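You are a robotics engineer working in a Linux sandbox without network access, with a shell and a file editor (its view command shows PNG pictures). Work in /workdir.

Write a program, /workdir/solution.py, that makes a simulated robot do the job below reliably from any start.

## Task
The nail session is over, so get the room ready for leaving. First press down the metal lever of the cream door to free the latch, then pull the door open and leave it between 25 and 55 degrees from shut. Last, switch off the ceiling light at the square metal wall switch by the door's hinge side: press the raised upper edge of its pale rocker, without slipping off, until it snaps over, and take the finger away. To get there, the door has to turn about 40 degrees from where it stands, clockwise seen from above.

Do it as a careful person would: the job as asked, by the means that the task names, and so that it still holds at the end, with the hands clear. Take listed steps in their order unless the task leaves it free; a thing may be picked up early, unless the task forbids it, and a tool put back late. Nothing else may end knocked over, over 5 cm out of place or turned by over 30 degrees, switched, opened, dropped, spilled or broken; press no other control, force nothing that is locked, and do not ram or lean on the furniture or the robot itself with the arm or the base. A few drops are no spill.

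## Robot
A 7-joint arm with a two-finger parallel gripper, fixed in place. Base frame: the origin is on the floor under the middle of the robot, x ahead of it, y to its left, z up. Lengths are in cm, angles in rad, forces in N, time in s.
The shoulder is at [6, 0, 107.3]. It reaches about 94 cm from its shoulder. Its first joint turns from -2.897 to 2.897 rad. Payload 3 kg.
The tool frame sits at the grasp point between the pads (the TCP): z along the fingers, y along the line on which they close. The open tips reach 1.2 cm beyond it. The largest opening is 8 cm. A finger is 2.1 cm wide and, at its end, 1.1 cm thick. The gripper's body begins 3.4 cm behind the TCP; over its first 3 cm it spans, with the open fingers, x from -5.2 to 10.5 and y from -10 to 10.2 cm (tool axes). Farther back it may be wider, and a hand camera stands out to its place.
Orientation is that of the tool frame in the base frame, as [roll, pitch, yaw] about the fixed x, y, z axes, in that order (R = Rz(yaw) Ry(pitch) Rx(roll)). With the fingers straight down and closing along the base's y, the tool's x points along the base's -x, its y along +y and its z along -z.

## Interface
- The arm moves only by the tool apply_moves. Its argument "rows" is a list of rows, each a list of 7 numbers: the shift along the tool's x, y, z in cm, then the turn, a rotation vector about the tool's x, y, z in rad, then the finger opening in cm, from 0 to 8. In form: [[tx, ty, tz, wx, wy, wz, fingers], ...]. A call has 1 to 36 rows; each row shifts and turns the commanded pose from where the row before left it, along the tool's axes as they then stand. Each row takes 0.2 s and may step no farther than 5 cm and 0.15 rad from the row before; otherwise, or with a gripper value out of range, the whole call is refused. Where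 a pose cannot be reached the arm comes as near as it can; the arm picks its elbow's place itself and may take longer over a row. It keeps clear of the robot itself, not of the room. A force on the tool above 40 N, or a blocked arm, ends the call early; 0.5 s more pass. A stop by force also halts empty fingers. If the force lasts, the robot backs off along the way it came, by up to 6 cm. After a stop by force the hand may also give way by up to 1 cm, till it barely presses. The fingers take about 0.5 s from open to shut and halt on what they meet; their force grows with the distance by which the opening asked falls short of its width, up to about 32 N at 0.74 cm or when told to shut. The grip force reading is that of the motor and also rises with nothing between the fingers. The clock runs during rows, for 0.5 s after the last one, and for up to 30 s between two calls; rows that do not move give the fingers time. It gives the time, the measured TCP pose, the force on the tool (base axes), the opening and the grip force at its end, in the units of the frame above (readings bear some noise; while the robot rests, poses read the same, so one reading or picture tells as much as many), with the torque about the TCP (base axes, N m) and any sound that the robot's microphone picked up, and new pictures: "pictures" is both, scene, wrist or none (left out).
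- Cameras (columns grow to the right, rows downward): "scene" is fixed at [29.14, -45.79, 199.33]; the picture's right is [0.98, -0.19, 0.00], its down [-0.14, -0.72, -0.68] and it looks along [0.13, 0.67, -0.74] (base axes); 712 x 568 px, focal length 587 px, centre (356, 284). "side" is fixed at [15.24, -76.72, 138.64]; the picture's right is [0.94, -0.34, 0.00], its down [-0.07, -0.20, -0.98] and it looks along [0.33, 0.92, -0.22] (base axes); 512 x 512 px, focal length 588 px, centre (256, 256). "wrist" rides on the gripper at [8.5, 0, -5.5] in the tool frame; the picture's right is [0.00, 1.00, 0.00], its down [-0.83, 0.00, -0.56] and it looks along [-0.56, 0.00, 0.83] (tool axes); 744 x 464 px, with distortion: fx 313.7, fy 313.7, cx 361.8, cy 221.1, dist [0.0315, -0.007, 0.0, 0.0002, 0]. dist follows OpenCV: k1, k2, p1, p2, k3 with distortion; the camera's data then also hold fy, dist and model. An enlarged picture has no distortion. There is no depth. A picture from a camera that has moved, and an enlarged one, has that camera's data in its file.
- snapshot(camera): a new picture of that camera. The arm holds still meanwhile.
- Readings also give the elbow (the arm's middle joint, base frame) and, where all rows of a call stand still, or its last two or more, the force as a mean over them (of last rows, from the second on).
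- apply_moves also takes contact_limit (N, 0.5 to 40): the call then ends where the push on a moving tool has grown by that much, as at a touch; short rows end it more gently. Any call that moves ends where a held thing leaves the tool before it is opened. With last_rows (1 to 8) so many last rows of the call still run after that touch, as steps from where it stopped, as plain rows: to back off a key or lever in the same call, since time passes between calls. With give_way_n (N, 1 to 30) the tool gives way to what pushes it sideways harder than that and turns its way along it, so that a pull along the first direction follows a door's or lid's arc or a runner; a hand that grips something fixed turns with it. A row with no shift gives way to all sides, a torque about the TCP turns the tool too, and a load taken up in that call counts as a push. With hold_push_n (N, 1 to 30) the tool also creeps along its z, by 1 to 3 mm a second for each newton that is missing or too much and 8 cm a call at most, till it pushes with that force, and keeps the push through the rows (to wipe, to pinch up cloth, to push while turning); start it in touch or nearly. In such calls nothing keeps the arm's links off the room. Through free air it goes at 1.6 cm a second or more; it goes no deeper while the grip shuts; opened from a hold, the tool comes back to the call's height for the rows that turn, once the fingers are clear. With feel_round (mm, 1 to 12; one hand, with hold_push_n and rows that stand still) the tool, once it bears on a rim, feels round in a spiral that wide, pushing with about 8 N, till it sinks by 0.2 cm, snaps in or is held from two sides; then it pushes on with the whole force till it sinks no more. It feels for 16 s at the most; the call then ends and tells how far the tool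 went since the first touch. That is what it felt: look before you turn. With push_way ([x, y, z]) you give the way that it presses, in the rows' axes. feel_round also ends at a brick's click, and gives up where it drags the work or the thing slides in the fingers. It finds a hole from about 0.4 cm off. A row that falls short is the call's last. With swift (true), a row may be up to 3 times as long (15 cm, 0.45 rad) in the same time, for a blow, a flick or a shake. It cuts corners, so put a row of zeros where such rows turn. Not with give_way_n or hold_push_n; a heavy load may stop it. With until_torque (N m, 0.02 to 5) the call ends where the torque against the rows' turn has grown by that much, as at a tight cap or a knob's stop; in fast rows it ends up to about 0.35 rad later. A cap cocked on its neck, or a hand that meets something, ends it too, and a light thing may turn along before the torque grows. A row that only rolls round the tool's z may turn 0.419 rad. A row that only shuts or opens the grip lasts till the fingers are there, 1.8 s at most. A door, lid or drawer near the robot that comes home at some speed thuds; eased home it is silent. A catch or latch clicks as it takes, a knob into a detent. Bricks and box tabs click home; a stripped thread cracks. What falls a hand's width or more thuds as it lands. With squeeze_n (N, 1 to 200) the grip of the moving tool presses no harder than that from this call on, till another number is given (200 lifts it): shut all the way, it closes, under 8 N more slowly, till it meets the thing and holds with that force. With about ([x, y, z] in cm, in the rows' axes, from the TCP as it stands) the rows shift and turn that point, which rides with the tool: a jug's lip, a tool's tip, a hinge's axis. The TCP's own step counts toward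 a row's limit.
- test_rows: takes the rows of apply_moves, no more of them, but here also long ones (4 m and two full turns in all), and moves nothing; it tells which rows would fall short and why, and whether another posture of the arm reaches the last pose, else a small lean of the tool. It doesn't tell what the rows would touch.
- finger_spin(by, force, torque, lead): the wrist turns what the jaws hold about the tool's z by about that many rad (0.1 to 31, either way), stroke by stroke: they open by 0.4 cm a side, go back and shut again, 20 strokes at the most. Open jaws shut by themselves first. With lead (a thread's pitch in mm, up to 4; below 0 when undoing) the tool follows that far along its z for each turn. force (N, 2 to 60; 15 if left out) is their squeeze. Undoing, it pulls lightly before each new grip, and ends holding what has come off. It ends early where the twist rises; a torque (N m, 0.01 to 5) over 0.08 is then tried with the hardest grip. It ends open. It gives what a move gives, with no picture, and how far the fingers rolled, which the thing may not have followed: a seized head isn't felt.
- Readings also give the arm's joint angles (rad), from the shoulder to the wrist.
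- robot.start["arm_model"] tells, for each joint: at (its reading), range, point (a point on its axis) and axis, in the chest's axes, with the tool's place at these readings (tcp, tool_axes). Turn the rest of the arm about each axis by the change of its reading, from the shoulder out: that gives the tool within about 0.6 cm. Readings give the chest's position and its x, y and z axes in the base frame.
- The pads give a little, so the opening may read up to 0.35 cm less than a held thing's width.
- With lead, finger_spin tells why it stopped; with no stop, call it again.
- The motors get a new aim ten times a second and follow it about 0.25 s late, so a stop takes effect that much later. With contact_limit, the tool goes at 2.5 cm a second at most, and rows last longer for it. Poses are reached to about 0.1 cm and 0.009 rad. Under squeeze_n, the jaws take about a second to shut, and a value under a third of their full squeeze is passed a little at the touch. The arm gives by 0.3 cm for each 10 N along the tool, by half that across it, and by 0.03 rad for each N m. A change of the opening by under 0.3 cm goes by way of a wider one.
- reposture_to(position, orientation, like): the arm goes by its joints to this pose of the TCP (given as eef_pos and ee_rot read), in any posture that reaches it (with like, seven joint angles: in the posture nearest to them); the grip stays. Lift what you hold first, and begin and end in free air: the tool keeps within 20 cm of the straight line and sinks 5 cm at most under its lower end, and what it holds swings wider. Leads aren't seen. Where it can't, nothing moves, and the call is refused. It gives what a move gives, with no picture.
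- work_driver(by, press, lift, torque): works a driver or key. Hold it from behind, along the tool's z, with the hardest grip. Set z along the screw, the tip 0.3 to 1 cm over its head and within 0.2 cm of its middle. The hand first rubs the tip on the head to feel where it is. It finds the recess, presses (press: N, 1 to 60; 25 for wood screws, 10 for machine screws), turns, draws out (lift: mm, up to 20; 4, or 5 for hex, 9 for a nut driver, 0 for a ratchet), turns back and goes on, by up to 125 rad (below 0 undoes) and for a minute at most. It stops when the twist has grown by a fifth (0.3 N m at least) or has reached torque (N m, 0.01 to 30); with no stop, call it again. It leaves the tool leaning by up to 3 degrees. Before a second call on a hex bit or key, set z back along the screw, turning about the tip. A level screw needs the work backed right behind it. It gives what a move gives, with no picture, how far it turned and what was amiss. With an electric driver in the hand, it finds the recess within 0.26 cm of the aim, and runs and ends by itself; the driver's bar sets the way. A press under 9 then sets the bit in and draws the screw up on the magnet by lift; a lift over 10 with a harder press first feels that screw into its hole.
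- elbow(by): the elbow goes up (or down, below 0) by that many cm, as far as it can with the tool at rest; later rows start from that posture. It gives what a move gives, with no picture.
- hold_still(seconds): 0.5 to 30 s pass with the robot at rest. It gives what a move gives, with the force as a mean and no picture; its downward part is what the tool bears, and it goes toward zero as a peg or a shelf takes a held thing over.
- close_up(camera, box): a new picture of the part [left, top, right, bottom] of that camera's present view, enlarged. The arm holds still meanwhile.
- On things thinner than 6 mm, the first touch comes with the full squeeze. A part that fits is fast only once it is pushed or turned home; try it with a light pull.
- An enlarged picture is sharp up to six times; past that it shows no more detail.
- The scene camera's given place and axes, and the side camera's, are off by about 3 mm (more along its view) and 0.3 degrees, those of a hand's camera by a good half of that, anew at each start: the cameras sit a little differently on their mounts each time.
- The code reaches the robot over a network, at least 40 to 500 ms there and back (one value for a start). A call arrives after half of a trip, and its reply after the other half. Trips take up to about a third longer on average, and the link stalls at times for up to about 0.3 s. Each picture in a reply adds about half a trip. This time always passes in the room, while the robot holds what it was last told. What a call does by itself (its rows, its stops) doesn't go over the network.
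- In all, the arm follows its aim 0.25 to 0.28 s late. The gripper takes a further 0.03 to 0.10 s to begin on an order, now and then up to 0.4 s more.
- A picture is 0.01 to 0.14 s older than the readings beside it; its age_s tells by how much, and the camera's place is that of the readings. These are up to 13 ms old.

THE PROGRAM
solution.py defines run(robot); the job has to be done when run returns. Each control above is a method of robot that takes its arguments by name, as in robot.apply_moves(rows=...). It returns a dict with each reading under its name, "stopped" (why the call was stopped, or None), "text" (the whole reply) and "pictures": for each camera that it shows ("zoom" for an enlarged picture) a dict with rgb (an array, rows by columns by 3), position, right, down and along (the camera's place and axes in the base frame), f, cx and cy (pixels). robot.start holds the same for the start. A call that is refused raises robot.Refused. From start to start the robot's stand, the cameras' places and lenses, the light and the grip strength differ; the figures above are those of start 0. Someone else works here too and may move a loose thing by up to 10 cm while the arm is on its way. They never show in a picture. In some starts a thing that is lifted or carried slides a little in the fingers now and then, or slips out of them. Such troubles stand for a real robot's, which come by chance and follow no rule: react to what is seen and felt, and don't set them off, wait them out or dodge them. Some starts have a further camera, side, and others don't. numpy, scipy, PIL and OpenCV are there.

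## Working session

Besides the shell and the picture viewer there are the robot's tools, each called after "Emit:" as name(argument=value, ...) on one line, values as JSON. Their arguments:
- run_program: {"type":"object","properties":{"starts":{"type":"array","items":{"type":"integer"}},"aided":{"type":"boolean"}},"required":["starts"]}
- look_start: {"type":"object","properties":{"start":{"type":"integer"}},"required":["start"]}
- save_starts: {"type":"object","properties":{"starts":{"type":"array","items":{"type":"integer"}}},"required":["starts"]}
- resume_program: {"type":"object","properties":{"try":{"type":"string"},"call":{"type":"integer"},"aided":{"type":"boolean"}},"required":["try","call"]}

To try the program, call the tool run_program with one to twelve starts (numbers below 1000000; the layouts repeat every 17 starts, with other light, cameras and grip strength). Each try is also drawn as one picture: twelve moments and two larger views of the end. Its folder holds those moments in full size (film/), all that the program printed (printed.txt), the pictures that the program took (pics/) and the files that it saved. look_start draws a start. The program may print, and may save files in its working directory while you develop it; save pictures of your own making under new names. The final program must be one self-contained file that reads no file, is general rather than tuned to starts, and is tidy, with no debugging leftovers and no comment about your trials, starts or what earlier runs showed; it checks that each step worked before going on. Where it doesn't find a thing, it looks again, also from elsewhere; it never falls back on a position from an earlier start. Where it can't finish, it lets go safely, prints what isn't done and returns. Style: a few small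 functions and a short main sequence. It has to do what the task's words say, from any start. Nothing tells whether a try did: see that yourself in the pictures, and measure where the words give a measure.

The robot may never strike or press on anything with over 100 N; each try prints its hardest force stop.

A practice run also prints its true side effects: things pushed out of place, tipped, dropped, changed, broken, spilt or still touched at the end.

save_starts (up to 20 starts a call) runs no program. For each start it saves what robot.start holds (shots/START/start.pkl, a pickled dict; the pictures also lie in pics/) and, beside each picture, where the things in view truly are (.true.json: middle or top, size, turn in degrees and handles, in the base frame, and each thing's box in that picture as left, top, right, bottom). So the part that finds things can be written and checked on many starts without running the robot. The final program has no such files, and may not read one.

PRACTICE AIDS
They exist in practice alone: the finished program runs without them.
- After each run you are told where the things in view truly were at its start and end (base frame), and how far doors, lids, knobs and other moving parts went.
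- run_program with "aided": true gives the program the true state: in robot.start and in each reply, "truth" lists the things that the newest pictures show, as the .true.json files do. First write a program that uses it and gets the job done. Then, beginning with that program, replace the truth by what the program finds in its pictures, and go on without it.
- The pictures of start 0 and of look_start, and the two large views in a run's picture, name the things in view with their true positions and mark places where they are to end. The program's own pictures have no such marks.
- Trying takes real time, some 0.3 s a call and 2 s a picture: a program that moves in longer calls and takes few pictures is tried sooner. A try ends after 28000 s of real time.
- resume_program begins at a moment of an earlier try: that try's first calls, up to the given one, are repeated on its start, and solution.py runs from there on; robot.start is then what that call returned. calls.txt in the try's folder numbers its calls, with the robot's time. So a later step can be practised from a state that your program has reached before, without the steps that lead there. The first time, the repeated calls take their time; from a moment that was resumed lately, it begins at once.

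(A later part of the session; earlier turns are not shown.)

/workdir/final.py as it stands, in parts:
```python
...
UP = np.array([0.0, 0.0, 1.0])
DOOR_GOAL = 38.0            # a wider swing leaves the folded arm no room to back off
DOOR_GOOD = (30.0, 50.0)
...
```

```bash
cd /workdir && sed -n 421,900p solution.py; awk '{ if (length($0)>118) print FILENAME": "FNR }' solution.py
```

```text
        free = arm.holds_bar and arm.arc(door.hinge, -UP, steps(angle - door.angle, 0.5), contact_limit=15)
        door = door.swung(door.swing_between(door.grip_pose()[0], arm.pose[0]))
        if not free:
            break
        arm.shift(np.multiply(arm.reply["wrist_force"], STRAIN_RELIEF))
    return door


def unlatch(arm, door, press):
    """Press the lever, draw the door past its latch, and ease the lever back up."""
    turn_lever(arm, door, press, step=2, force=20)
    door = swing(arm, door, LATCH_CLEAR + 1)
    for goal, step in ((12, 2), (6, 0.5), (0, 0.25)):
        if not turn_lever(arm, door, goal, step, force=12):
            break
    return door


def open_door(arm, door):
    """Unlatch, swing, let go and look; take hold again while the door is not where it should be."""
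    for press in LEVER_PRESSES:
        if take_lever(arm, door):
            if door.angle < LATCH_CLEAR:
                door = unlatch(arm, door, press)
            if door.angle >= LATCH_CLEAR:
                door = swing(arm, door, DOOR_GOAL)
        arm.back_off()
        door = see_door(arm, door)
        if DOOR_GOOD[0] < door.angle < DOOR_GOOD[1]:
            return door
    raise Trouble(f"the door stands at {door.angle:.0f} degrees")


def leave_door(arm, door):
    """Sweep the folded arm round to the hinge side, keeping its distance from the open leaf."""
    (place, tool), out, poses = arm.pose, door.axes[:, 2], []
    for angle in steps(bearing(door.hinge - arm.shoulder) - bearing(place - arm.shoulder), 5):
        turn = rotation(UP, angle)
        swept = arm.shoulder + turn @ (place - arm.shoulder)
        poses.append((swept + max((place - swept) @ out - 1.5, 0) * out, turn @ tool))
    require(arm.follow(poses), "the hand could not get away from the door")


# ---------------------------------------------------------------- the light

def press_rocker(arm, pivot, axes, force):
    """Push on the rocker's upper edge with the shut fingertips, up to a force, and draw straight back."""
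    tool = switch_tool(axes)
    clear, near, pressed = (pivot + axes @ [0, ROCKER_AIM, out] for out in (5.0, 3.0, 0.7))
    arm.grip(0.0)
    require(arm.move(clear, tool), "the hand could not get to the switch")
    if arm.move(near, tool, step=0.5, contact_limit=force):
        arm.move(pressed, tool, step=0.1, contact_limit=force)
    arm.move(clear, tool, step=1)
    arm.fingers = 8.0


def switch_off(arm, pivot, axes):
    """Press until the rocker is seen to lean the other way."""
    for force in ROCKER_FORCES:
        press_rocker(arm, pivot, axes, force)
        views = close_views(arm, pivot, axes, switch_tool(axes), SWITCH_LOOKS[::-1])
        place, on_score = locate(views, SWITCH_ON, pivot, axes)
        _, off_score = locate(views, SWITCH_OFF, pivot, axes)
        if off_score > max(on_score, SEEN):
            return
        if on_score > SEEN:
            pivot = place
    raise Trouble("the rocker was not seen to have snapped over")


def run(robot):
    arm = Arm(robot)
    undone = "opening the door and switching off the light"
    try:
        door = open_door(arm, find_door(arm))
        undone = "switching off the light"
        leave_door(arm, door)
        switch_off(arm, find_rocker(arm, door), door.shut_axes)
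        print(f"Done: the door stands at {door.angle:.0f} degrees and the light is off.")
    except (Trouble, robot.Refused) as trouble:
        print(f"Not done: {undone} ({trouble}).")
        if arm.fingers < 8.0:
            arm.back_off()
```

Emit:
run_program(starts=[30001,30002,30003,30004,30005,30006,30007,30008,30009,30010,30011,30012])

```text
start 30001: the program ran to its end; ended at 107 s after 57 calls; force stops 0; side effects: none; picture: runs/015_start30001/film.png
truly, at the start (base frame, cm): door lever middle [92.7, 16.5, 102.1], turned to -0.0 degrees (shut 0.0, open 40.0); door middle [72.3, 36.9, 99.9], turned to 0.0 degrees (shut 0.0, open 100.0); light switch rocker middle [23.6, 80.2, 119.3], turned to 7.0 degrees (shut -7.0, open 7.0)
truly, at the end (base frame, cm): door lever middle [53.3, -4.4, 102.1], turned to -0.0 degrees (shut 0.0, open 40.0); door middle [49.9, 24.3, 99.9], turned to 38.2 degrees (shut 0.0, open 100.0); light switch rocker middle [23.6, 80.2, 119.3], turned to -7.0 degrees (shut -7.0, open 7.0)
truly, parts that move: door lever turns from 0 (shut) to 40 (open) degrees: -0 at the start, -0 to 36.7 on the way, -0 at the end; door turns from 0 (shut) to 100 (open) degrees: 0 at the start, 0 to 38.2 on the way, 38.2 at the end; light switch rocker turns from -7 (shut) to 7 (open) degrees: 7 at the start, -7 to 7 on the way, -7 at the end
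Done: the door stands at 38 degrees and the light is off.

start 30002: the program ran to its end; ended at 125 s after 57 calls; force stops 0; side effects: none; picture: runs/015_start30002/film.png
truly, at the start (base frame, cm): door lever middle [92.7, 16.5, 102.1], turned to -0.0 degrees (shut 0.0, open 40.0); door middle [72.3, 36.9, 99.9], turned to 0.0 degrees (shut 0.0, open 100.0); light switch rocker middle [23.6, 80.2, 119.3], turned to 7.0 degrees (shut -7.0, open 7.0)
truly, at the end (base frame, cm): door lever middle [53.8, -4.3, 102.1], turned to -0.0 degrees (shut 0.0, open 40.0); door middle [50.2, 24.3, 99.9], turned to 37.8 degrees (shut 0.0, open 100.0); light switch rocker middle [23.6, 80.2, 119.3], turned to -7.0 degrees (shut -7.0, open 7.0)
truly, parts that move: door lever turns from 0 (shut) to 40 (open) degrees: -0 at the start, -0 to 35.7 on the way, -0 at the end; door turns from 0 (shut) to 100 (open) degrees: 0 at the start, 0 to 37.8 on the way, 37.8 at the end; light switch rocker turns from -7 (shut) to 7 (open) degrees: 7 at the start, -7 to 7 on the way, -7 at the end
Done: the door stands at 38 degrees and the light is off.

start 30003: the program ran to its end; ended at 105 s after 57 calls; force stops 0; side effects: none; picture: runs/015_start30003/film.png
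truly, at the start (base frame, cm): door lever middle [92.7, 16.5, 102.1], turned to -0.0 degrees (shut 0.0, open 40.0); door middle [72.3, 36.9, 99.9], turned to 0.0 degrees (shut 0.0, open 100.0); light switch rocker middle [23.6, 80.2, 119.3], turned to 7.0 degrees (shut -7.0, open 7.0)
truly, at the end (base frame, cm): door lever middle [53.9, -4.3, 102.1], turned to -0.0 degrees (shut 0.0, open 40.0); door middle [50.2, 24.4, 99.9], turned to 37.7 degrees (shut 0.0, open 100.0); light switch rocker middle [23.6, 80.2, 119.3], turned to -7.0 degrees (shut -7.0, open 7.0)
truly, parts that move: door lever turns from 0 (shut) to 40 (open) degrees: -0 at the start, -0 to 35.5 on the way, -0 at the end; door turns from 0 (shut) to 100 (open) degrees: 0 at the start, 0 to 37.7 on the way, 37.7 at the end; light switch rocker turns from -7 (shut) to 7 (open) degrees: 7 at the start, -7 to 7 on the way, -7 at the end
Done: the door stands at 38 degrees and the light is off.

start 30004: the program ran to its end; ended at 109 s after 57 calls; force stops 0; side effects: none; picture: runs/015_start30004/film.png
truly, at the start (base frame, cm): door lever middle [92.7, 16.5, 102.1], turned to -0.0 degrees (shut 0.0, open 40.0); door middle [72.3, 36.9, 99.9], turned to 0.0 degrees (shut 0.0, open 100.0); light switch rocker middle [23.6, 80.2, 119.3], turned to 7.0 degrees (shut -7.0, open 7.0)
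truly, at the end (base frame, cm): door lever middle [53.5, -4.3, 102.1], turned to -0.0 degrees (shut 0.0, open 40.0); door middle [50.0, 24.3, 99.9], turned to 38.0 degrees (shut 0.0, open 100.0); light switch rocker middle [23.6, 80.2, 119.3], turned to -7.0 degrees (shut -7.0, open 7.0)
truly, parts that move: door lever turns from 0 (shut) to 40 (open) degrees: -0 at the start, -0 to 35.9 on the way, -0 at the end; door turns from 0 (shut) to 100 (open) degrees: 0 at the start, 0 to 38 on the way, 38 at the end; light switch rocker turns from -7 (shut) to 7 (open) degrees: 7 at the start, -7 to 7 on the way, -7 at the end
Done: the door stands at 38 degrees and the light is off.

start 30005: the program ran to its end; ended at 104 s after 57 calls; force stops 0; side effects: none; picture: runs/015_start30005/film.png
truly, at the start (base frame, cm): door lever middle [96.2, 20.0, 102.1], turned to -0.0 degrees (shut 0.0, open 40.0); door middle [75.8, 40.4, 99.9], turned to 0.0 degrees (shut 0.0, open 100.0); light switch rocker middle [27.1, 83.7, 119.3], turned to 7.0 degrees (shut -7.0, open 7.0)
truly, at the end (base frame, cm): door lever middle [56.5, -0.9, 102.1], turned to -0.0 degrees (shut 0.0, open 40.0); door middle [53.3, 27.8, 99.9], turned to 38.4 degrees (shut 0.0, open 100.0); light switch rocker middle [27.1, 83.7, 119.3], turned to -7.0 degrees (shut -7.0, open 7.0)
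truly, parts that move: door lever turns from 0 (shut) to 40 (open) degrees: -0 at the start, -0 to 36.5 on the way, -0 at the end; door turns from 0 (shut) to 100 (open) degrees: 0 at the start, 0 to 38.4 on the way, 38.4 at the end; light switch rocker turns from -7 (shut) to 7 (open) degrees: 7 at the start, -7 to 7 on the way, -7 at the end
Done: the door stands at 38 degrees and the light is off.

start 30006: the program ran to its end; ended at 106 s after 57 calls; force stops 0; side effects: none; picture: runs/015_start30006/film.png
truly, at the start (base frame, cm): door lever middle [99.7, 16.5, 102.1], turned to -0.0 degrees (shut 0.0, open 40.0); door middle [79.3, 36.9, 99.9], turned to 0.0 degrees (shut 0.0, open 100.0); light switch rocker middle [30.7, 80.2, 119.3], turned to 7.0 degrees (shut -7.0, open 7.0)
truly, at the end (base frame, cm): door lever middle [60.5, -4.3, 102.1], turned to -0.0 degrees (shut 0.0, open 40.0); door middle [57.0, 24.3, 99.9], turned to 38.1 degrees (shut 0.0, open 100.0); light switch rocker middle [30.7, 80.2, 119.3], turned to -7.0 degrees (shut -7.0, open 7.0)
truly, parts that move: door lever turns from 0 (shut) to 40 (open) degrees: -0 at the start, -0 to 35.5 on the way, -0 at the end; door turns from 0 (shut) to 100 (open) degrees: 0 at the start, 0 to 38.1 on the way, 38.1 at the end; light switch rocker turns from -7 (shut) to 7 (open) degrees: 7 at the start, -7 to 7 on the way, -7 at the end
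Done: the door stands at 38 degrees and the light is off.

start 30007: the program ran to its end; ended at 124 s after 57 calls; force stops 0; side effects: none; picture: runs/015_start30007/film.png
truly, at the start (base frame, cm): door lever middle [92.7, 16.5, 102.1], turned to -0.0 degrees (shut 0.0, open 40.0); door middle [72.3, 36.9, 99.9], turned to 0.0 degrees (shut 0.0, open 100.0); light switch rocker middle [23.6, 80.2, 119.3], turned to 7.0 degrees (shut -7.0, open 7.0)
truly, at the end (base frame, cm): door lever middle [53.4, -4.4, 102.1], turned to -0.0 degrees (shut 0.0, open 40.0); door middle [49.9, 24.3, 99.9], turned to 38.1 degrees (shut 0.0, open 100.0); light switch rocker middle [23.6, 80.2, 119.3], turned to -7.0 degrees (shut -7.0, open 7.0)
truly, parts that move: door lever turns from 0 (shut) to 40 (open) degrees: -0 at the start, -0 to 36.6 on the way, -0 at the end; door turns from 0 (shut) to 100 (open) degrees: 0 at the start, 0 to 38.1 on the way, 38.1 at the end; light switch rocker turns from -7 (shut) to 7 (open) degrees: 7 at the start, -7 to 7 on the way, -7 at the end
Done: the door stands at 38 degrees and the light is off.

start 30008: the program ran to its end; ended at 117 s after 57 calls; force stops 0; side effects: none; picture: runs/015_start30008/film.png
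truly, at the start (base frame, cm): door lever middle [96.2, 20.0, 102.1], turned to -0.0 degrees (shut 0.0, open 40.0); door middle [75.8, 40.4, 99.9], turned to 0.0 degrees (shut 0.0, open 100.0); light switch rocker middle [27.1, 83.7, 119.3], turned to 7.0 degrees (shut -7.0, open 7.0)
truly, at the end (base frame, cm): door lever middle [57.0, -0.8, 102.1], turned to -0.0 degrees (shut 0.0, open 40.0); door middle [53.5, 27.9, 99.9], turned to 38.0 degrees (shut 0.0, open 100.0); light switch rocker middle [27.1, 83.7, 119.3], turned to -7.0 degrees (shut -7.0, open 7.0)
truly, parts that move: door lever turns from 0 (shut) to 40 (open) degrees: -0 at the start, -0 to 35.9 on the way, -0 at the end; door turns from 0 (shut) to 100 (open) degrees: 0 at the start, 0 to 38 on the way, 38 at the end; light switch rocker turns from -7 (shut) to 7 (open) degrees: 7 at the start, -7 to 7 on the way, -7 at the end
Done: the door stands at 38 degrees and the light is off.

start 30009: the program ran to its end; ended at 110 s after 57 calls; force stops 0; side effects: none; picture: runs/015_start30009/film.png
truly, at the start (base frame, cm): door lever middle [99.7, 16.5, 102.1], turned to -0.0 degrees (shut 0.0, open 40.0); door middle [79.3, 36.9, 99.9], turned to 0.0 degrees (shut 0.0, open 100.0); light switch rocker middle [30.7, 80.2, 119.3], turned to 7.0 degrees (shut -7.0, open 7.0)
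truly, at the end (base frame, cm): door lever middle [60.5, -4.3, 102.1], turned to -0.0 degrees (shut 0.0, open 40.0); door middle [57.0, 24.3, 99.9], turned to 38.1 degrees (shut 0.0, open 100.0); light switch rocker middle [30.7, 80.2, 119.3], turned to -7.0 degrees (shut -7.0, open 7.0)
truly, parts that move: door lever turns from 0 (shut) to 40 (open) degrees: -0 at the start, -0 to 36.3 on the way, -0 at the end; door turns from 0 (shut) to 100 (open) degrees: 0 at the start, 0 to 38.1 on the way, 38.1 at the end; light switch rocker turns from -7 (shut) to 7 (open) degrees: 7 at the start, -7 to 7 on the way, -7 at the end
Done: the door stands at 38 degrees and the light is off.

start 30010: the program ran to its end; ended at 105 s after 57 calls; force stops 0; side effects: none; picture: runs/015_start30010/film.png
truly, at the start (base frame, cm): door lever middle [92.7, 16.5, 102.1], turned to -0.0 degrees (shut 0.0, open 40.0); door middle [72.3, 36.9, 99.9], turned to 0.0 degrees (shut 0.0, open 100.0); light switch rocker middle [23.6, 80.2, 119.3], turned to 7.0 degrees (shut -7.0, open 7.0)
truly, at the end (base frame, cm): door lever middle [53.1, -4.4, 102.1], turned to -0.0 degrees (shut 0.0, open 40.0); door middle [49.8, 24.3, 99.9], turned to 38.3 degrees (shut 0.0, open 100.0); light switch rocker middle [23.6, 80.2, 119.3], turned to -7.0 degrees (shut -7.0, open 7.0)
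truly, parts that move: door lever turns from 0 (shut) to 40 (open) degrees: -0 at the start, -0 to 36.4 on the way, -0 at the end; door turns from 0 (shut) to 100 (open) degrees: 0 at the start, 0 to 38.3 on the way, 38.3 at the end; light switch rocker turns from -7 (shut) to 7 (open) degrees: 7 at the start, -7 to 7 on the way, -7 at the end
Done: the door stands at 38 degrees and the light is off.

start 30011: the program ran to its end; ended at 100 s after 57 calls; force stops 0; side effects: none; picture: runs/015_start30011/film.png
truly, at the start (base frame, cm): door lever middle [96.2, 20.0, 102.1], turned to -0.0 degrees (shut 0.0, open 40.0); door middle [75.8, 40.4, 99.9], turned to 0.0 degrees (shut 0.0, open 100.0); light switch rocker middle [27.1, 83.7, 119.3], turned to 7.0 degrees (shut -7.0, open 7.0)
truly, at the end (base frame, cm): door lever middle [57.2, -0.8, 102.1], turned to -0.0 degrees (shut 0.0, open 40.0); door middle [53.6, 27.9, 99.9], turned to 37.9 degrees (shut 0.0, open 100.0); light switch rocker middle [27.1, 83.7, 119.3], turned to -7.0 degrees (shut -7.0, open 7.0)
truly, parts that move: door lever turns from 0 (shut) to 40 (open) degrees: -0 at the start, -0 to 35.9 on the way, -0 at the end; door turns from 0 (shut) to 100 (open) degrees: 0 at the start, 0 to 37.9 on the way, 37.9 at the end; light switch rocker turns from -7 (shut) to 7 (open) degrees: 7 at the start, -7 to 7 on the way, -7 at the end
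Done: the door stands at 38 degrees and the light is off.

start 30012: the program ran to its end; ended at 128 s after 57 calls; force stops 0; side effects: none; picture: runs/015_start30012/film.png
truly, at the start (base frame, cm): door lever middle [99.7, 16.5, 102.1], turned to -0.0 degrees (shut 0.0, open 40.0); door middle [79.3, 36.9, 99.9], turned to 0.0 degrees (shut 0.0, open 100.0); light switch rocker middle [30.7, 80.2, 119.3], turned to 7.0 degrees (shut -7.0, open 7.0)
truly, at the end (base frame, cm): door lever middle [60.5, -4.3, 102.1], turned to -0.0 degrees (shut 0.0, open 40.0); door middle [57.0, 24.3, 99.9], turned to 38.1 degrees (shut 0.0, open 100.0); light switch rocker middle [30.7, 80.2, 119.3], turned to -7.0 degrees (shut -7.0, open 7.0)
truly, parts that move: door lever turns from 0 (shut) to 40 (open) degrees: -0 at the start, -0 to 36.1 on the way, -0 at the end; door turns from 0 (shut) to 100 (open) degrees: 0 at the start, 0 to 38.1 on the way, 38.1 at the end; light switch rocker turns from -7 (shut) to 7 (open) degrees: 7 at the start, -7 to 7 on the way, -7 at the end
Done: the door stands at 38 degrees and the light is off.
```

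View /workdir/runs/015_start30010/film.png

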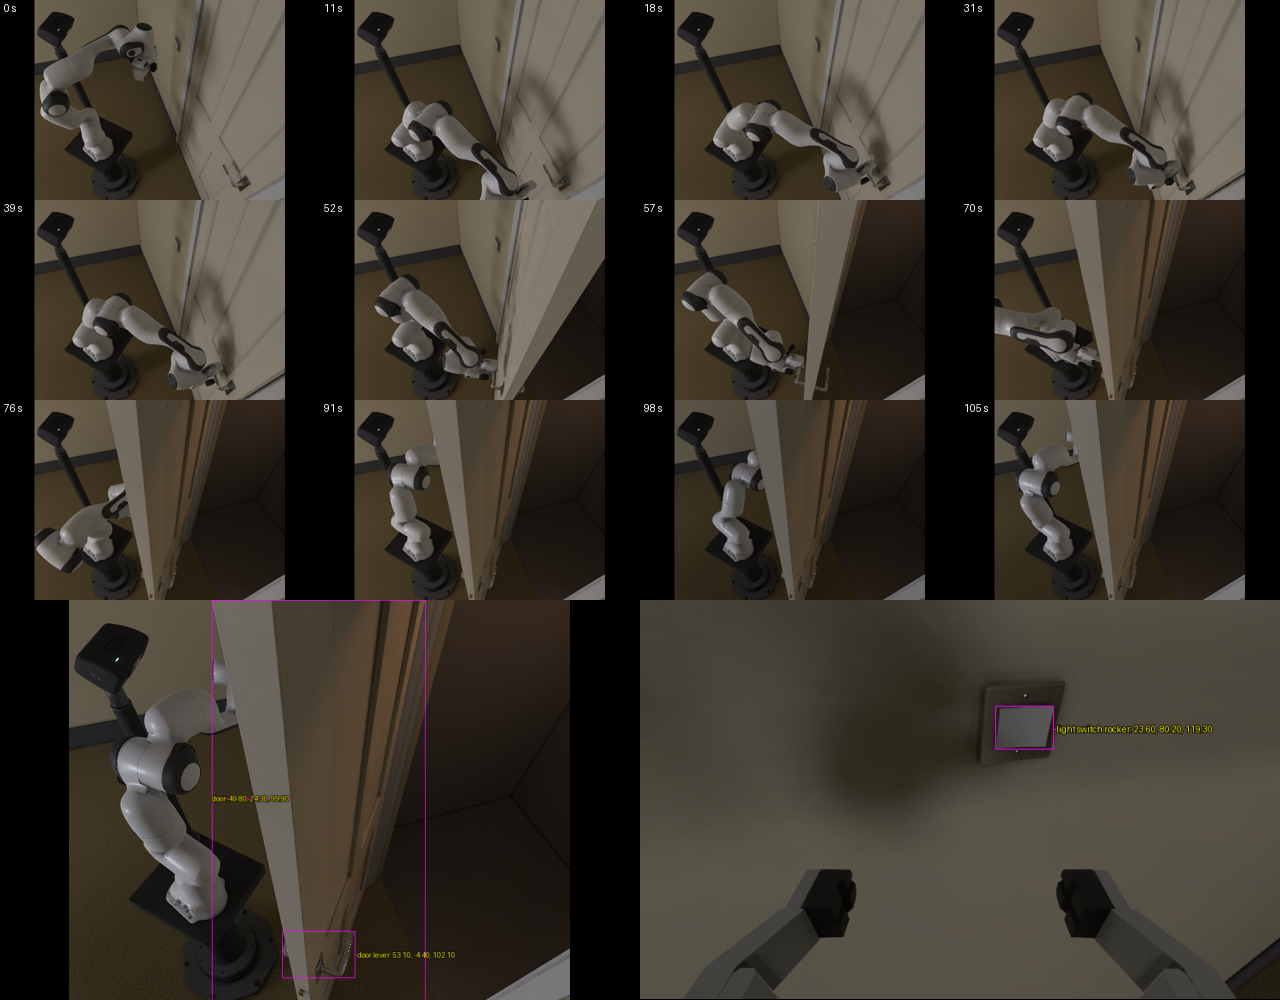

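```bash
cd /workdir && ls runs/015_start30010 runs/015_start30010/film && cat runs/015_start30010/calls.txt && cat dev_tail.py
```

```text
runs/015_start30010:
calls.txt
film
film.png
pics
printed.txt
solution.py

runs/015_start30010/film:
00_0s.png
01_11s.png
02_18s.png
03_31s.png
04_39s.png
05_52s.png
06_57s.png
07_70s.png
08_76s.png
09_91s.png
10_98s.png
11_105s.png
1 2.1 s reposture_to
2 2.3 s snapshot
3 5.4 s reposture_to
4 5.5 s snapshot
5 8.6 s reposture_to
6 9.4 s apply_moves
7 9.6 s snapshot
8 11.3 s apply_moves
9 11.5 s snapshot
10 13.5 s apply_moves
11 16.2 s apply_moves
12 17.9 s apply_moves
13 18.7 s apply_moves
14 23.1 s apply_moves
15 26.5 s apply_moves
16 27.5 s apply_moves
17 30.7 s apply_moves
18 33.8 s apply_moves
19 39.2 s apply_moves
20 42.7 s apply_moves
21 43.6 s apply_moves
22 47.0 s apply_moves
23 48.6 s apply_moves
24 52.1 s apply_moves
25 52.9 s apply_moves
26 56.4 s apply_moves
27 57.3 s apply_moves
28 60.8 s apply_moves
29 61.6 s apply_moves
30 64.0 s apply_moves
31 65.5 s apply_moves
32 66.9 s apply_moves
33 68.5 s apply_moves
34 68.6 s snapshot
35 69.8 s apply_moves
36 70.0 s snapshot
37 76.3 s apply_moves
38 80.6 s reposture_to
39 80.7 s snapshot
40 83.7 s reposture_to
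41 84.6 s apply_moves
42 84.7 s snapshot
43 86.5 s apply_moves
44 86.6 s snapshot
45 88.2 s apply_moves
46 88.3 s snapshot
47 90.6 s apply_moves
48 92.0 s apply_moves
49 93.6 s apply_moves
50 98.2 s apply_moves
51 99.7 s apply_moves
52 101.1 s apply_moves
53 101.3 s snapshot
54 102.8 s apply_moves
55 103.0 s snapshot
56 104.7 s apply_moves
57 104.8 s snapshot


_run = run
class _Log:
    def __init__(s, robot):
        s.r, s.start, s.Refused, s.f, s.n = robot, robot.start, robot.Refused, open('dev.txt', 'w'), 0
    def __getattr__(s, name):
        import inspect
        def call(**kw):
            s.n += 1
            who = '<'.join(f.function for f in inspect.stack()[1:7] if f.function not in ('send', 'follow', 'run', '_run', '<genexpr>', 'first_found', '<module>'))
            l = getattr(s.r, name)(**kw)
            known = ('clock', 'eef_pos', 'ee_rot', 'wrist_force', 'torque', 'opening', 'grip_force', 'joint angles', 'elbow', 'chest', 'joints allow', 'mean force')
            ex = [x[:90] for x in l['text'].split('\n') if not x.startswith(known)]
            if name != 'snapshot':
                print(s.n, who[:34], l['clock'], l['eef_pos'], 'F', l['wrist_force'], 'o', l['opening'], 'q', np.round(l['joint angles'], 2).tolist(), 'el', np.round(l['elbow']).tolist(), ex or '', file=s.f, flush=True)
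            return l
        return call
def run(robot):
    log = _Log(robot)
    g = globals()
    def wrap(name):
        f = g[name]
        def w(*a, **k):
            r = f(*a, **k)
            with np.printoptions(precision=2, suppress=True):
                print('   ', name, str(r).replace('\n', '')[:330], file=log.f, flush=True)
            return r
        g[name] = w
    for name in ('spot_hinge_gap', 'spot_on_wall', 'locate', 'find_door', 'see_door'):
        wrap(name)
    _run(log)
```

```bash
cd /workdir && sed 's/^DOOR_GOAL = 38.0 /DOOR_GOAL = 31.0 /' final.py > solution.py && cat dev_tail.py >> solution.py && grep -n '^DOOR_GOAL' solution.py
```

```text
13:DOOR_GOAL = 31.0            # a wider swing leaves the folded arm no room to back off
```

Emit:
run_program(starts=[30001,30005,30006], aided=true)

```text
start 30001: the program ran to its end; ended at 105 s after 55 calls; force stops 0; side effects: none; picture: runs/016_start30001/film.png
truly, at the start (base frame, cm): door lever middle [92.7, 16.5, 102.1], turned to -0.0 degrees (shut 0.0, open 40.0); door middle [72.3, 36.9, 99.9], turned to 0.0 degrees (shut 0.0, open 100.0); light switch rocker middle [23.6, 80.2, 119.3], turned to 7.0 degrees (shut -7.0, open 7.0)
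truly, at the end (base frame, cm): door lever middle [61.5, -2.6, 102.1], turned to -0.0 degrees (shut 0.0, open 40.0); door middle [54.6, 25.4, 99.9], turned to 31.1 degrees (shut 0.0, open 100.0); light switch rocker middle [23.6, 80.2, 119.3], turned to -7.0 degrees (shut -7.0, open 7.0)
truly, parts that move: door lever turns from 0 (shut) to 40 (open) degrees: -0 at the start, -0 to 36.6 on the way, -0 at the end; door turns from 0 (shut) to 100 (open) degrees: 0 at the start, 0 to 31.2 on the way, 31.1 at the end; light switch rocker turns from -7 (shut) to 7 (open) degrees: 7 at the start, -7 to 7 on the way, -7 at the end
Done: the door stands at 31 degrees and the light is off.

start 30005: the program ran to its end; ended at 101 s after 55 calls; force stops 0; side effects: none; picture: runs/016_start30005/film.png
truly, at the start (base frame, cm): door lever middle [96.2, 20.0, 102.1], turned to -0.0 degrees (shut 0.0, open 40.0); door middle [75.8, 40.4, 99.9], turned to 0.0 degrees (shut 0.0, open 100.0); light switch rocker middle [27.1, 83.7, 119.3], turned to 7.0 degrees (shut -7.0, open 7.0)
truly, at the end (base frame, cm): door lever middle [65.1, 1.0, 102.1], turned to -0.0 degrees (shut 0.0, open 40.0); door middle [58.1, 29.0, 99.9], turned to 31.1 degrees (shut 0.0, open 100.0); light switch rocker middle [27.1, 83.7, 119.3], turned to -7.0 degrees (shut -7.0, open 7.0)
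truly, parts that move: door lever turns from 0 (shut) to 40 (open) degrees: -0 at the start, -0 to 35.9 on the way, -0 at the end; door turns from 0 (shut) to 100 (open) degrees: 0 at the start, 0 to 31.1 on the way, 31.1 at the end; light switch rocker turns from -7 (shut) to 7 (open) degrees: 7 at the start, -7 to 7 on the way, -7 at the end
Done: the door stands at 31 degrees and the light is off.

start 30006: the program ran to its end; ended at 104 s after 55 calls; force stops 0; side effects: none; picture: runs/016_start30006/film.png
truly, at the start (base frame, cm): door lever middle [99.7, 16.5, 102.1], turned to -0.0 degrees (shut 0.0, open 40.0); door middle [79.3, 36.9, 99.9], turned to 0.0 degrees (shut 0.0, open 100.0); light switch rocker middle [30.7, 80.2, 119.3], turned to 7.0 degrees (shut -7.0, open 7.0)
truly, at the end (base frame, cm): door lever middle [68.7, -2.5, 102.1], turned to -0.0 degrees (shut 0.0, open 40.0); door middle [61.7, 25.5, 99.9], turned to 31.0 degrees (shut 0.0, open 100.0); light switch rocker middle [30.7, 80.2, 119.3], turned to -7.0 degrees (shut -7.0, open 7.0)
truly, parts that move: door lever turns from 0 (shut) to 40 (open) degrees: -0 at the start, -0 to 35.7 on the way, -0 at the end; door turns from 0 (shut) to 100 (open) degrees: 0 at the start, 0 to 31.1 on the way, 31 at the end; light switch rocker turns from -7 (shut) to 7 (open) degrees: 7 at the start, -7 to 7 on the way, -7 at the end
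Done: the door stands at 31 degrees and the light is off.
```

```bash
cd /workdir && cp final.py solution.py && cmp solution.py runs/015_start30010/solution.py && echo identical
```

```text
identical
```

Emit:
run_program(starts=[777001,777002,777003,777004,777005,777006,777007,777008,777009,777010,777011,777012])

```text
start 777001: the program ran to its end; ended at 127 s after 57 calls; force stops 0; side effects: none; picture: runs/017_start777001/film.png
truly, at the start (base frame, cm): door lever middle [92.7, 16.5, 102.1], turned to -0.0 degrees (shut 0.0, open 40.0); door middle [72.3, 36.9, 99.9], turned to 0.0 degrees (shut 0.0, open 100.0); light switch rocker middle [23.6, 80.2, 119.3], turned to 7.0 degrees (shut -7.0, open 7.0)
truly, at the end (base frame, cm): door lever middle [53.8, -4.3, 102.1], turned to -0.0 degrees (shut 0.0, open 40.0); door middle [50.2, 24.3, 99.9], turned to 37.8 degrees (shut 0.0, open 100.0); light switch rocker middle [23.6, 80.2, 119.3], turned to -7.0 degrees (shut -7.0, open 7.0)
truly, parts that move: door lever turns from 0 (shut) to 40 (open) degrees: -0 at the start, -0 to 35.8 on the way, -0 at the end; door turns from 0 (shut) to 100 (open) degrees: 0 at the start, 0 to 37.8 on the way, 37.8 at the end; light switch rocker turns from -7 (shut) to 7 (open) degrees: 7 at the start, -7 to 7 on the way, -7 at the end
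Done: the door stands at 38 degrees and the light is off.

start 777002: the program ran to its end; ended at 115 s after 57 calls; force stops 0; side effects: none; picture: runs/017_start777002/film.png
truly, at the start (base frame, cm): door lever middle [96.2, 20.0, 102.1], turned to -0.0 degrees (shut 0.0, open 40.0); door middle [75.8, 40.4, 99.9], turned to 0.0 degrees (shut 0.0, open 100.0); light switch rocker middle [27.1, 83.7, 119.3], turned to 7.0 degrees (shut -7.0, open 7.0)
truly, at the end (base frame, cm): door lever middle [57.0, -0.8, 102.1], turned to -0.0 degrees (shut 0.0, open 40.0); door middle [53.5, 27.8, 99.9], turned to 38.1 degrees (shut 0.0, open 100.0); light switch rocker middle [27.1, 83.7, 119.3], turned to -7.0 degrees (shut -7.0, open 7.0)
truly, parts that move: door lever turns from 0 (shut) to 40 (open) degrees: -0 at the start, -0 to 35.6 on the way, -0 at the end; door turns from 0 (shut) to 100 (open) degrees: 0 at the start, 0 to 38.1 on the way, 38.1 at the end; light switch rocker turns from -7 (shut) to 7 (open) degrees: 7 at the start, -7 to 7 on the way, -7 at the end
Done: the door stands at 38 degrees and the light is off.

start 777003: the program ran to its end; ended at 106 s after 57 calls; force stops 0; side effects: none; picture: runs/017_start777003/film.png
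truly, at the start (base frame, cm): door lever middle [99.7, 16.5, 102.1], turned to -0.0 degrees (shut 0.0, open 40.0); door middle [79.3, 36.9, 99.9], turned to 0.0 degrees (shut 0.0, open 100.0); light switch rocker middle [30.7, 80.2, 119.3], turned to 7.0 degrees (shut -7.0, open 7.0)
truly, at the end (base frame, cm): door lever middle [60.4, -4.4, 102.1], turned to -0.0 degrees (shut 0.0, open 40.0); door middle [57.0, 24.3, 99.9], turned to 38.1 degrees (shut 0.0, open 100.0); light switch rocker middle [30.7, 80.2, 119.3], turned to -7.0 degrees (shut -7.0, open 7.0)
truly, parts that move: door lever turns from 0 (shut) to 40 (open) degrees: -0 at the start, -0 to 35.5 on the way, -0 at the end; door turns from 0 (shut) to 100 (open) degrees: 0 at the start, 0 to 38.2 on the way, 38.1 at the end; light switch rocker turns from -7 (shut) to 7 (open) degrees: 7 at the start, -7 to 7 on the way, -7 at the end
Done: the door stands at 38 degrees and the light is off.

start 777004: the program ran to its end; ended at 120 s after 57 calls; force stops 0; side effects: none; picture: runs/017_start777004/film.png
truly, at the start (base frame, cm): door lever middle [92.7, 16.5, 102.1], turned to -0.0 degrees (shut 0.0, open 40.0); door middle [72.3, 36.9, 99.9], turned to 0.0 degrees (shut 0.0, open 100.0); light switch rocker middle [23.6, 80.2, 119.3], turned to 7.0 degrees (shut -7.0, open 7.0)
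truly, at the end (base frame, cm): door lever middle [53.4, -4.3, 102.1], turned to -0.0 degrees (shut 0.0, open 40.0); door middle [50.0, 24.3, 99.9], turned to 38.1 degrees (shut 0.0, open 100.0); light switch rocker middle [23.6, 80.2, 119.3], turned to -7.0 degrees (shut -7.0, open 7.0)
truly, parts that move: door lever turns from 0 (shut) to 40 (open) degrees: -0 at the start, -0 to 35.6 on the way, -0 at the end; door turns from 0 (shut) to 100 (open) degrees: 0 at the start, 0 to 38.1 on the way, 38.1 at the end; light switch rocker turns from -7 (shut) to 7 (open) degrees: 7 at the start, -7 to 7 on the way, -7 at the end
Done: the door stands at 38 degrees and the light is off.

start 777005: the program ran to its end; ended at 107 s after 57 calls; force stops 0; side effects: none; picture: runs/017_start777005/film.png
truly, at the start (base frame, cm): door lever middle [96.2, 20.0, 102.1], turned to -0.0 degrees (shut 0.0, open 40.0); door middle [75.8, 40.4, 99.9], turned to 0.0 degrees (shut 0.0, open 100.0); light switch rocker middle [27.1, 83.7, 119.3], turned to 7.0 degrees (shut -7.0, open 7.0)
truly, at the end (base frame, cm): door lever middle [57.1, -0.8, 102.1], turned to -0.0 degrees (shut 0.0, open 40.0); door middle [53.6, 27.9, 99.9], turned to 38.0 degrees (shut 0.0, open 100.0); light switch rocker middle [27.1, 83.7, 119.3], turned to -7.0 degrees (shut -7.0, open 7.0)
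truly, parts that move: door lever turns from 0 (shut) to 40 (open) degrees: -0 at the start, -0 to 36.1 on the way, -0 at the end; door turns from 0 (shut) to 100 (open) degrees: 0 at the start, 0 to 38 on the way, 38 at the end; light switch rocker turns from -7 (shut) to 7 (open) degrees: 7 at the start, -7 to 7 on the way, -7 at the end
Done: the door stands at 38 degrees and the light is off.

start 777006: the program ran to its end; ended at 107 s after 57 calls; force stops 0; side effects: none; picture: runs/017_start777006/film.png
truly, at the start (base frame, cm): door lever middle [99.7, 16.5, 102.1], turned to -0.0 degrees (shut 0.0, open 40.0); door middle [79.3, 36.9, 99.9], turned to 0.0 degrees (shut 0.0, open 100.0); light switch rocker middle [30.7, 80.2, 119.3], turned to 7.0 degrees (shut -7.0, open 7.0)
truly, at the end (base frame, cm): door lever middle [60.4, -4.4, 102.1], turned to -0.0 degrees (shut 0.0, open 40.0); door middle [56.9, 24.3, 99.9], turned to 38.2 degrees (shut 0.0, open 100.0); light switch rocker middle [30.7, 80.2, 119.3], turned to -7.0 degrees (shut -7.0, open 7.0)
truly, parts that move: door lever turns from 0 (shut) to 40 (open) degrees: -0 at the start, -0 to 36.4 on the way, -0 at the end; door turns from 0 (shut) to 100 (open) degrees: 0 at the start, 0 to 38.2 on the way, 38.2 at the end; light switch rocker turns from -7 (shut) to 7 (open) degrees: 7 at the start, -7 to 7 on the way, -7 at the end
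Done: the door stands at 38 degrees and the light is off.

start 777007: the program ran to its end; ended at 99 s after 57 calls; force stops 0; side effects: none; picture: runs/017_start777007/film.png
truly, at the start (base frame, cm): door lever middle [92.7, 16.5, 102.1], turned to -0.0 degrees (shut 0.0, open 40.0); door middle [72.3, 36.9, 99.9], turned to 0.0 degrees (shut 0.0, open 100.0); light switch rocker middle [23.6, 80.2, 119.3], turned to 7.0 degrees (shut -7.0, open 7.0)
truly, at the end (base frame, cm): door lever middle [53.3, -4.4, 102.1], turned to -0.0 degrees (shut 0.0, open 40.0); door middle [49.9, 24.3, 99.9], turned to 38.2 degrees (shut 0.0, open 100.0); light switch rocker middle [23.6, 80.2, 119.3], turned to -7.0 degrees (shut -7.0, open 7.0)
truly, parts that move: door lever turns from 0 (shut) to 40 (open) degrees: -0 at the start, -0 to 35.6 on the way, -0 at the end; door turns from 0 (shut) to 100 (open) degrees: 0 at the start, 0 to 38.2 on the way, 38.2 at the end; light switch rocker turns from -7 (shut) to 7 (open) degrees: 7 at the start, -7 to 7 on the way, -7 at the end
Done: the door stands at 38 degrees and the light is off.

start 777008: the program ran to its end; ended at 100 s after 57 calls; force stops 0; side effects: none; picture: runs/017_start777008/film.png
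truly, at the start (base frame, cm): door lever middle [96.2, 20.0, 102.1], turned to -0.0 degrees (shut 0.0, open 40.0); door middle [75.8, 40.4, 99.9], turned to 0.0 degrees (shut 0.0, open 100.0); light switch rocker middle [27.1, 83.7, 119.3], turned to 7.0 degrees (shut -7.0, open 7.0)
truly, at the end (base frame, cm): door lever middle [56.8, -0.8, 102.1], turned to -0.0 degrees (shut 0.0, open 40.0); door middle [53.4, 27.8, 99.9], turned to 38.3 degrees (shut 0.0, open 100.0); light switch rocker middle [27.1, 83.7, 119.3], turned to -7.0 degrees (shut -7.0, open 7.0)
truly, parts that move: door lever turns from 0 (shut) to 40 (open) degrees: -0 at the start, -0 to 35.8 on the way, -0 at the end; door turns from 0 (shut) to 100 (open) degrees: 0 at the start, 0 to 38.3 on the way, 38.3 at the end; light switch rocker turns from -7 (shut) to 7 (open) degrees: 7 at the start, -7 to 7 on the way, -7 at the end
Done: the door stands at 38 degrees and the light is off.

start 777009: the program ran to its end; ended at 108 s after 57 calls; force stops 0; side effects: none; picture: runs/017_start777009/film.png
truly, at the start (base frame, cm): door lever middle [99.7, 16.5, 102.1], turned to -0.0 degrees (shut 0.0, open 40.0); door middle [79.3, 36.9, 99.9], turned to 0.0 degrees (shut 0.0, open 100.0); light switch rocker middle [30.7, 80.2, 119.3], turned to 7.0 degrees (shut -7.0, open 7.0)
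truly, at the end (base frame, cm): door lever middle [60.7, -4.3, 102.1], turned to -0.0 degrees (shut 0.0, open 40.0); door middle [57.1, 24.3, 99.9], turned to 37.9 degrees (shut 0.0, open 100.0); light switch rocker middle [30.7, 80.2, 119.3], turned to -7.0 degrees (shut -7.0, open 7.0)
truly, parts that move: door lever turns from 0 (shut) to 40 (open) degrees: -0 at the start, -0 to 35.6 on the way, -0 at the end; door turns from 0 (shut) to 100 (open) degrees: 0 at the start, 0 to 37.9 on the way, 37.9 at the end; light switch rocker turns from -7 (shut) to 7 (open) degrees: 7 at the start, -7 to 7 on the way, -7 at the end
Done: the door stands at 38 degrees and the light is off.

start 777010: the program ran to its end; ended at 108 s after 57 calls; force stops 0; side effects: none; picture: runs/017_start777010/film.png
truly, at the start (base frame, cm): door lever middle [92.7, 16.5, 102.1], turned to -0.0 degrees (shut 0.0, open 40.0); door middle [72.3, 36.9, 99.9], turned to 0.0 degrees (shut 0.0, open 100.0); light switch rocker middle [23.6, 80.2, 119.3], turned to 7.0 degrees (shut -7.0, open 7.0)
truly, at the end (base frame, cm): door lever middle [53.3, -4.4, 102.1], turned to -0.0 degrees (shut 0.0, open 40.0); door middle [49.9, 24.3, 99.9], turned to 38.2 degrees (shut 0.0, open 100.0); light switch rocker middle [23.6, 80.2, 119.3], turned to -7.0 degrees (shut -7.0, open 7.0)
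truly, parts that move: door lever turns from 0 (shut) to 40 (open) degrees: -0 at the start, -0 to 36.1 on the way, -0 at the end; door turns from 0 (shut) to 100 (open) degrees: 0 at the start, 0 to 38.2 on the way, 38.2 at the end; light switch rocker turns from -7 (shut) to 7 (open) degrees: 7 at the start, -7 to 7 on the way, -7 at the end
Done: the door stands at 38 degrees and the light is off.

start 777011: the program ran to its end; ended at 110 s after 57 calls; force stops 0; side effects: none; picture: runs/017_start777011/film.png
truly, at the start (base frame, cm): door lever middle [96.2, 20.0, 102.1], turned to -0.0 degrees (shut 0.0, open 40.0); door middle [75.8, 40.4, 99.9], turned to 0.0 degrees (shut 0.0, open 100.0); light switch rocker middle [27.1, 83.7, 119.3], turned to 7.0 degrees (shut -7.0, open 7.0)
truly, at the end (base frame, cm): door lever middle [57.1, -0.8, 102.1], turned to -0.0 degrees (shut 0.0, open 40.0); door middle [53.6, 27.9, 99.9], turned to 38.0 degrees (shut 0.0, open 100.0); light switch rocker middle [27.1, 83.7, 119.3], turned to -7.0 degrees (shut -7.0, open 7.0)
truly, parts that move: door lever turns from 0 (shut) to 40 (open) degrees: -0 at the start, -0 to 35.7 on the way, -0 at the end; door turns from 0 (shut) to 100 (open) degrees: 0 at the start, 0 to 38 on the way, 38 at the end; light switch rocker turns from -7 (shut) to 7 (open) degrees: 7 at the start, -7 to 7 on the way, -7 at the end
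Done: the door stands at 37 degrees and the light is off.

start 777012: the program ran to its end; ended at 122 s after 57 calls; force stops 0; side effects: none; picture: runs/017_start777012/film.png
truly, at the start (base frame, cm): door lever middle [99.7, 16.5, 102.1], turned to -0.0 degrees (shut 0.0, open 40.0); door middle [79.3, 36.9, 99.9], turned to 0.0 degrees (shut 0.0, open 100.0); light switch rocker middle [30.7, 80.2, 119.3], turned to 7.0 degrees (shut -7.0, open 7.0)
truly, at the end (base frame, cm): door lever middle [60.3, -4.4, 102.1], turned to -0.0 degrees (shut 0.0, open 40.0); door middle [56.9, 24.3, 99.9], turned to 38.2 degrees (shut 0.0, open 100.0); light switch rocker middle [30.7, 80.2, 119.3], turned to -7.0 degrees (shut -7.0, open 7.0)
truly, parts that move: door lever turns from 0 (shut) to 40 (open) degrees: -0 at the start, -0 to 35.7 on the way, -0 at the end; door turns from 0 (shut) to 100 (open) degrees: 0 at the start, 0 to 38.2 on the way, 38.2 at the end; light switch rocker turns from -7 (shut) to 7 (open) degrees: 7 at the start, -7 to 7 on the way, -7 at the end
Done: the door stands at 38 degrees and the light is off.
```

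View /workdir/runs/017_start777011/film.png

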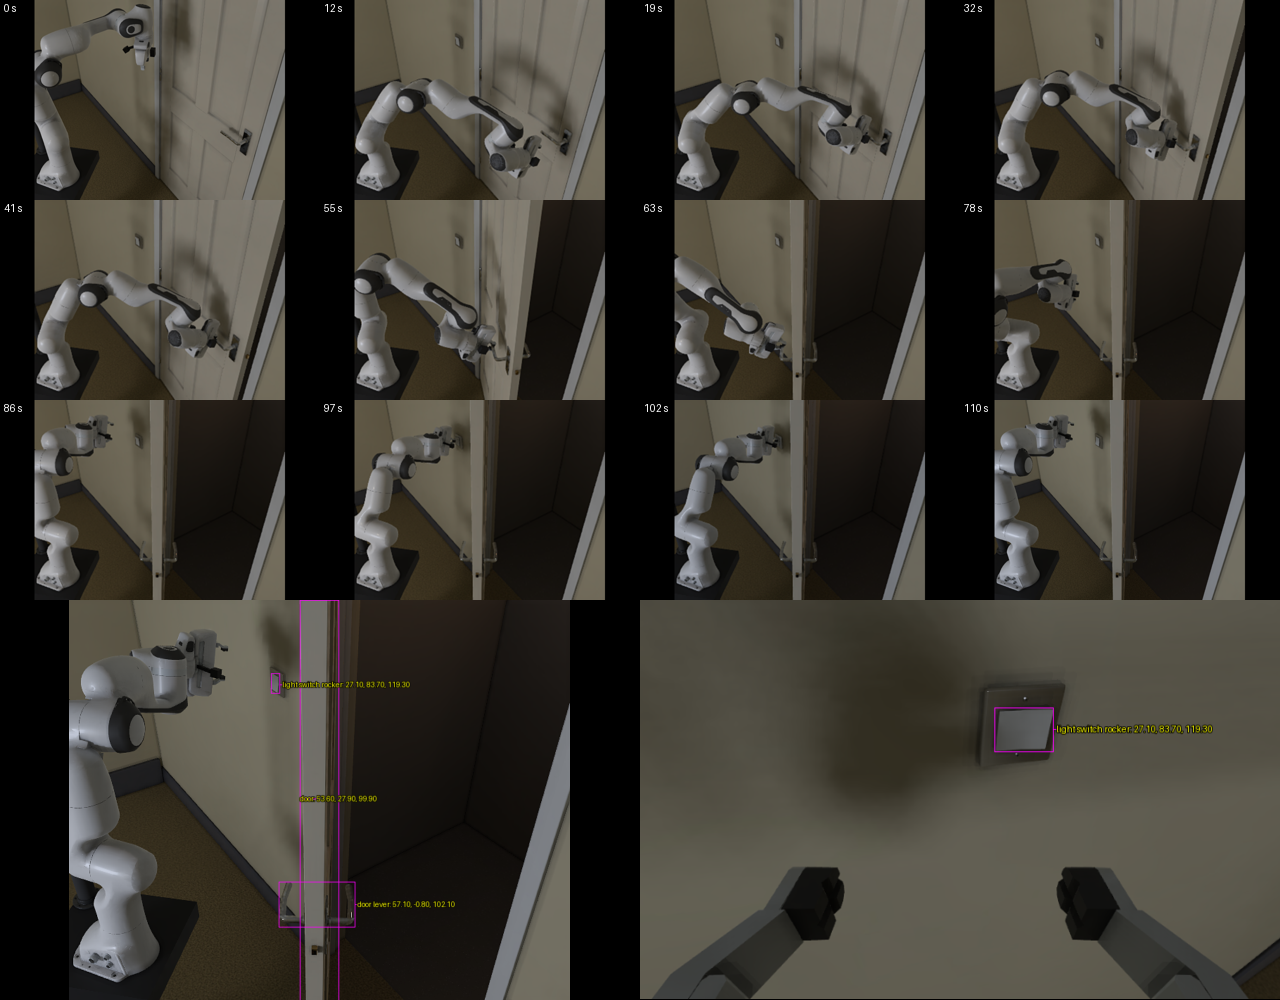

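```bash
cd /workdir && cmp solution.py final.py && cmp solution.py runs/017_start777012/solution.py && echo "solution.py is the tried file"; cat runs/015_*/printed.txt runs/017_*/printed.txt | sort | uniq -c; grep -n "open(\|truth\|pickle\|imwrite" solution.py
```

```text
solution.py is the tried file
      1 Done: the door stands at 37 degrees and the light is off.
     23 Done: the door stands at 38 degrees and the light is off.
```

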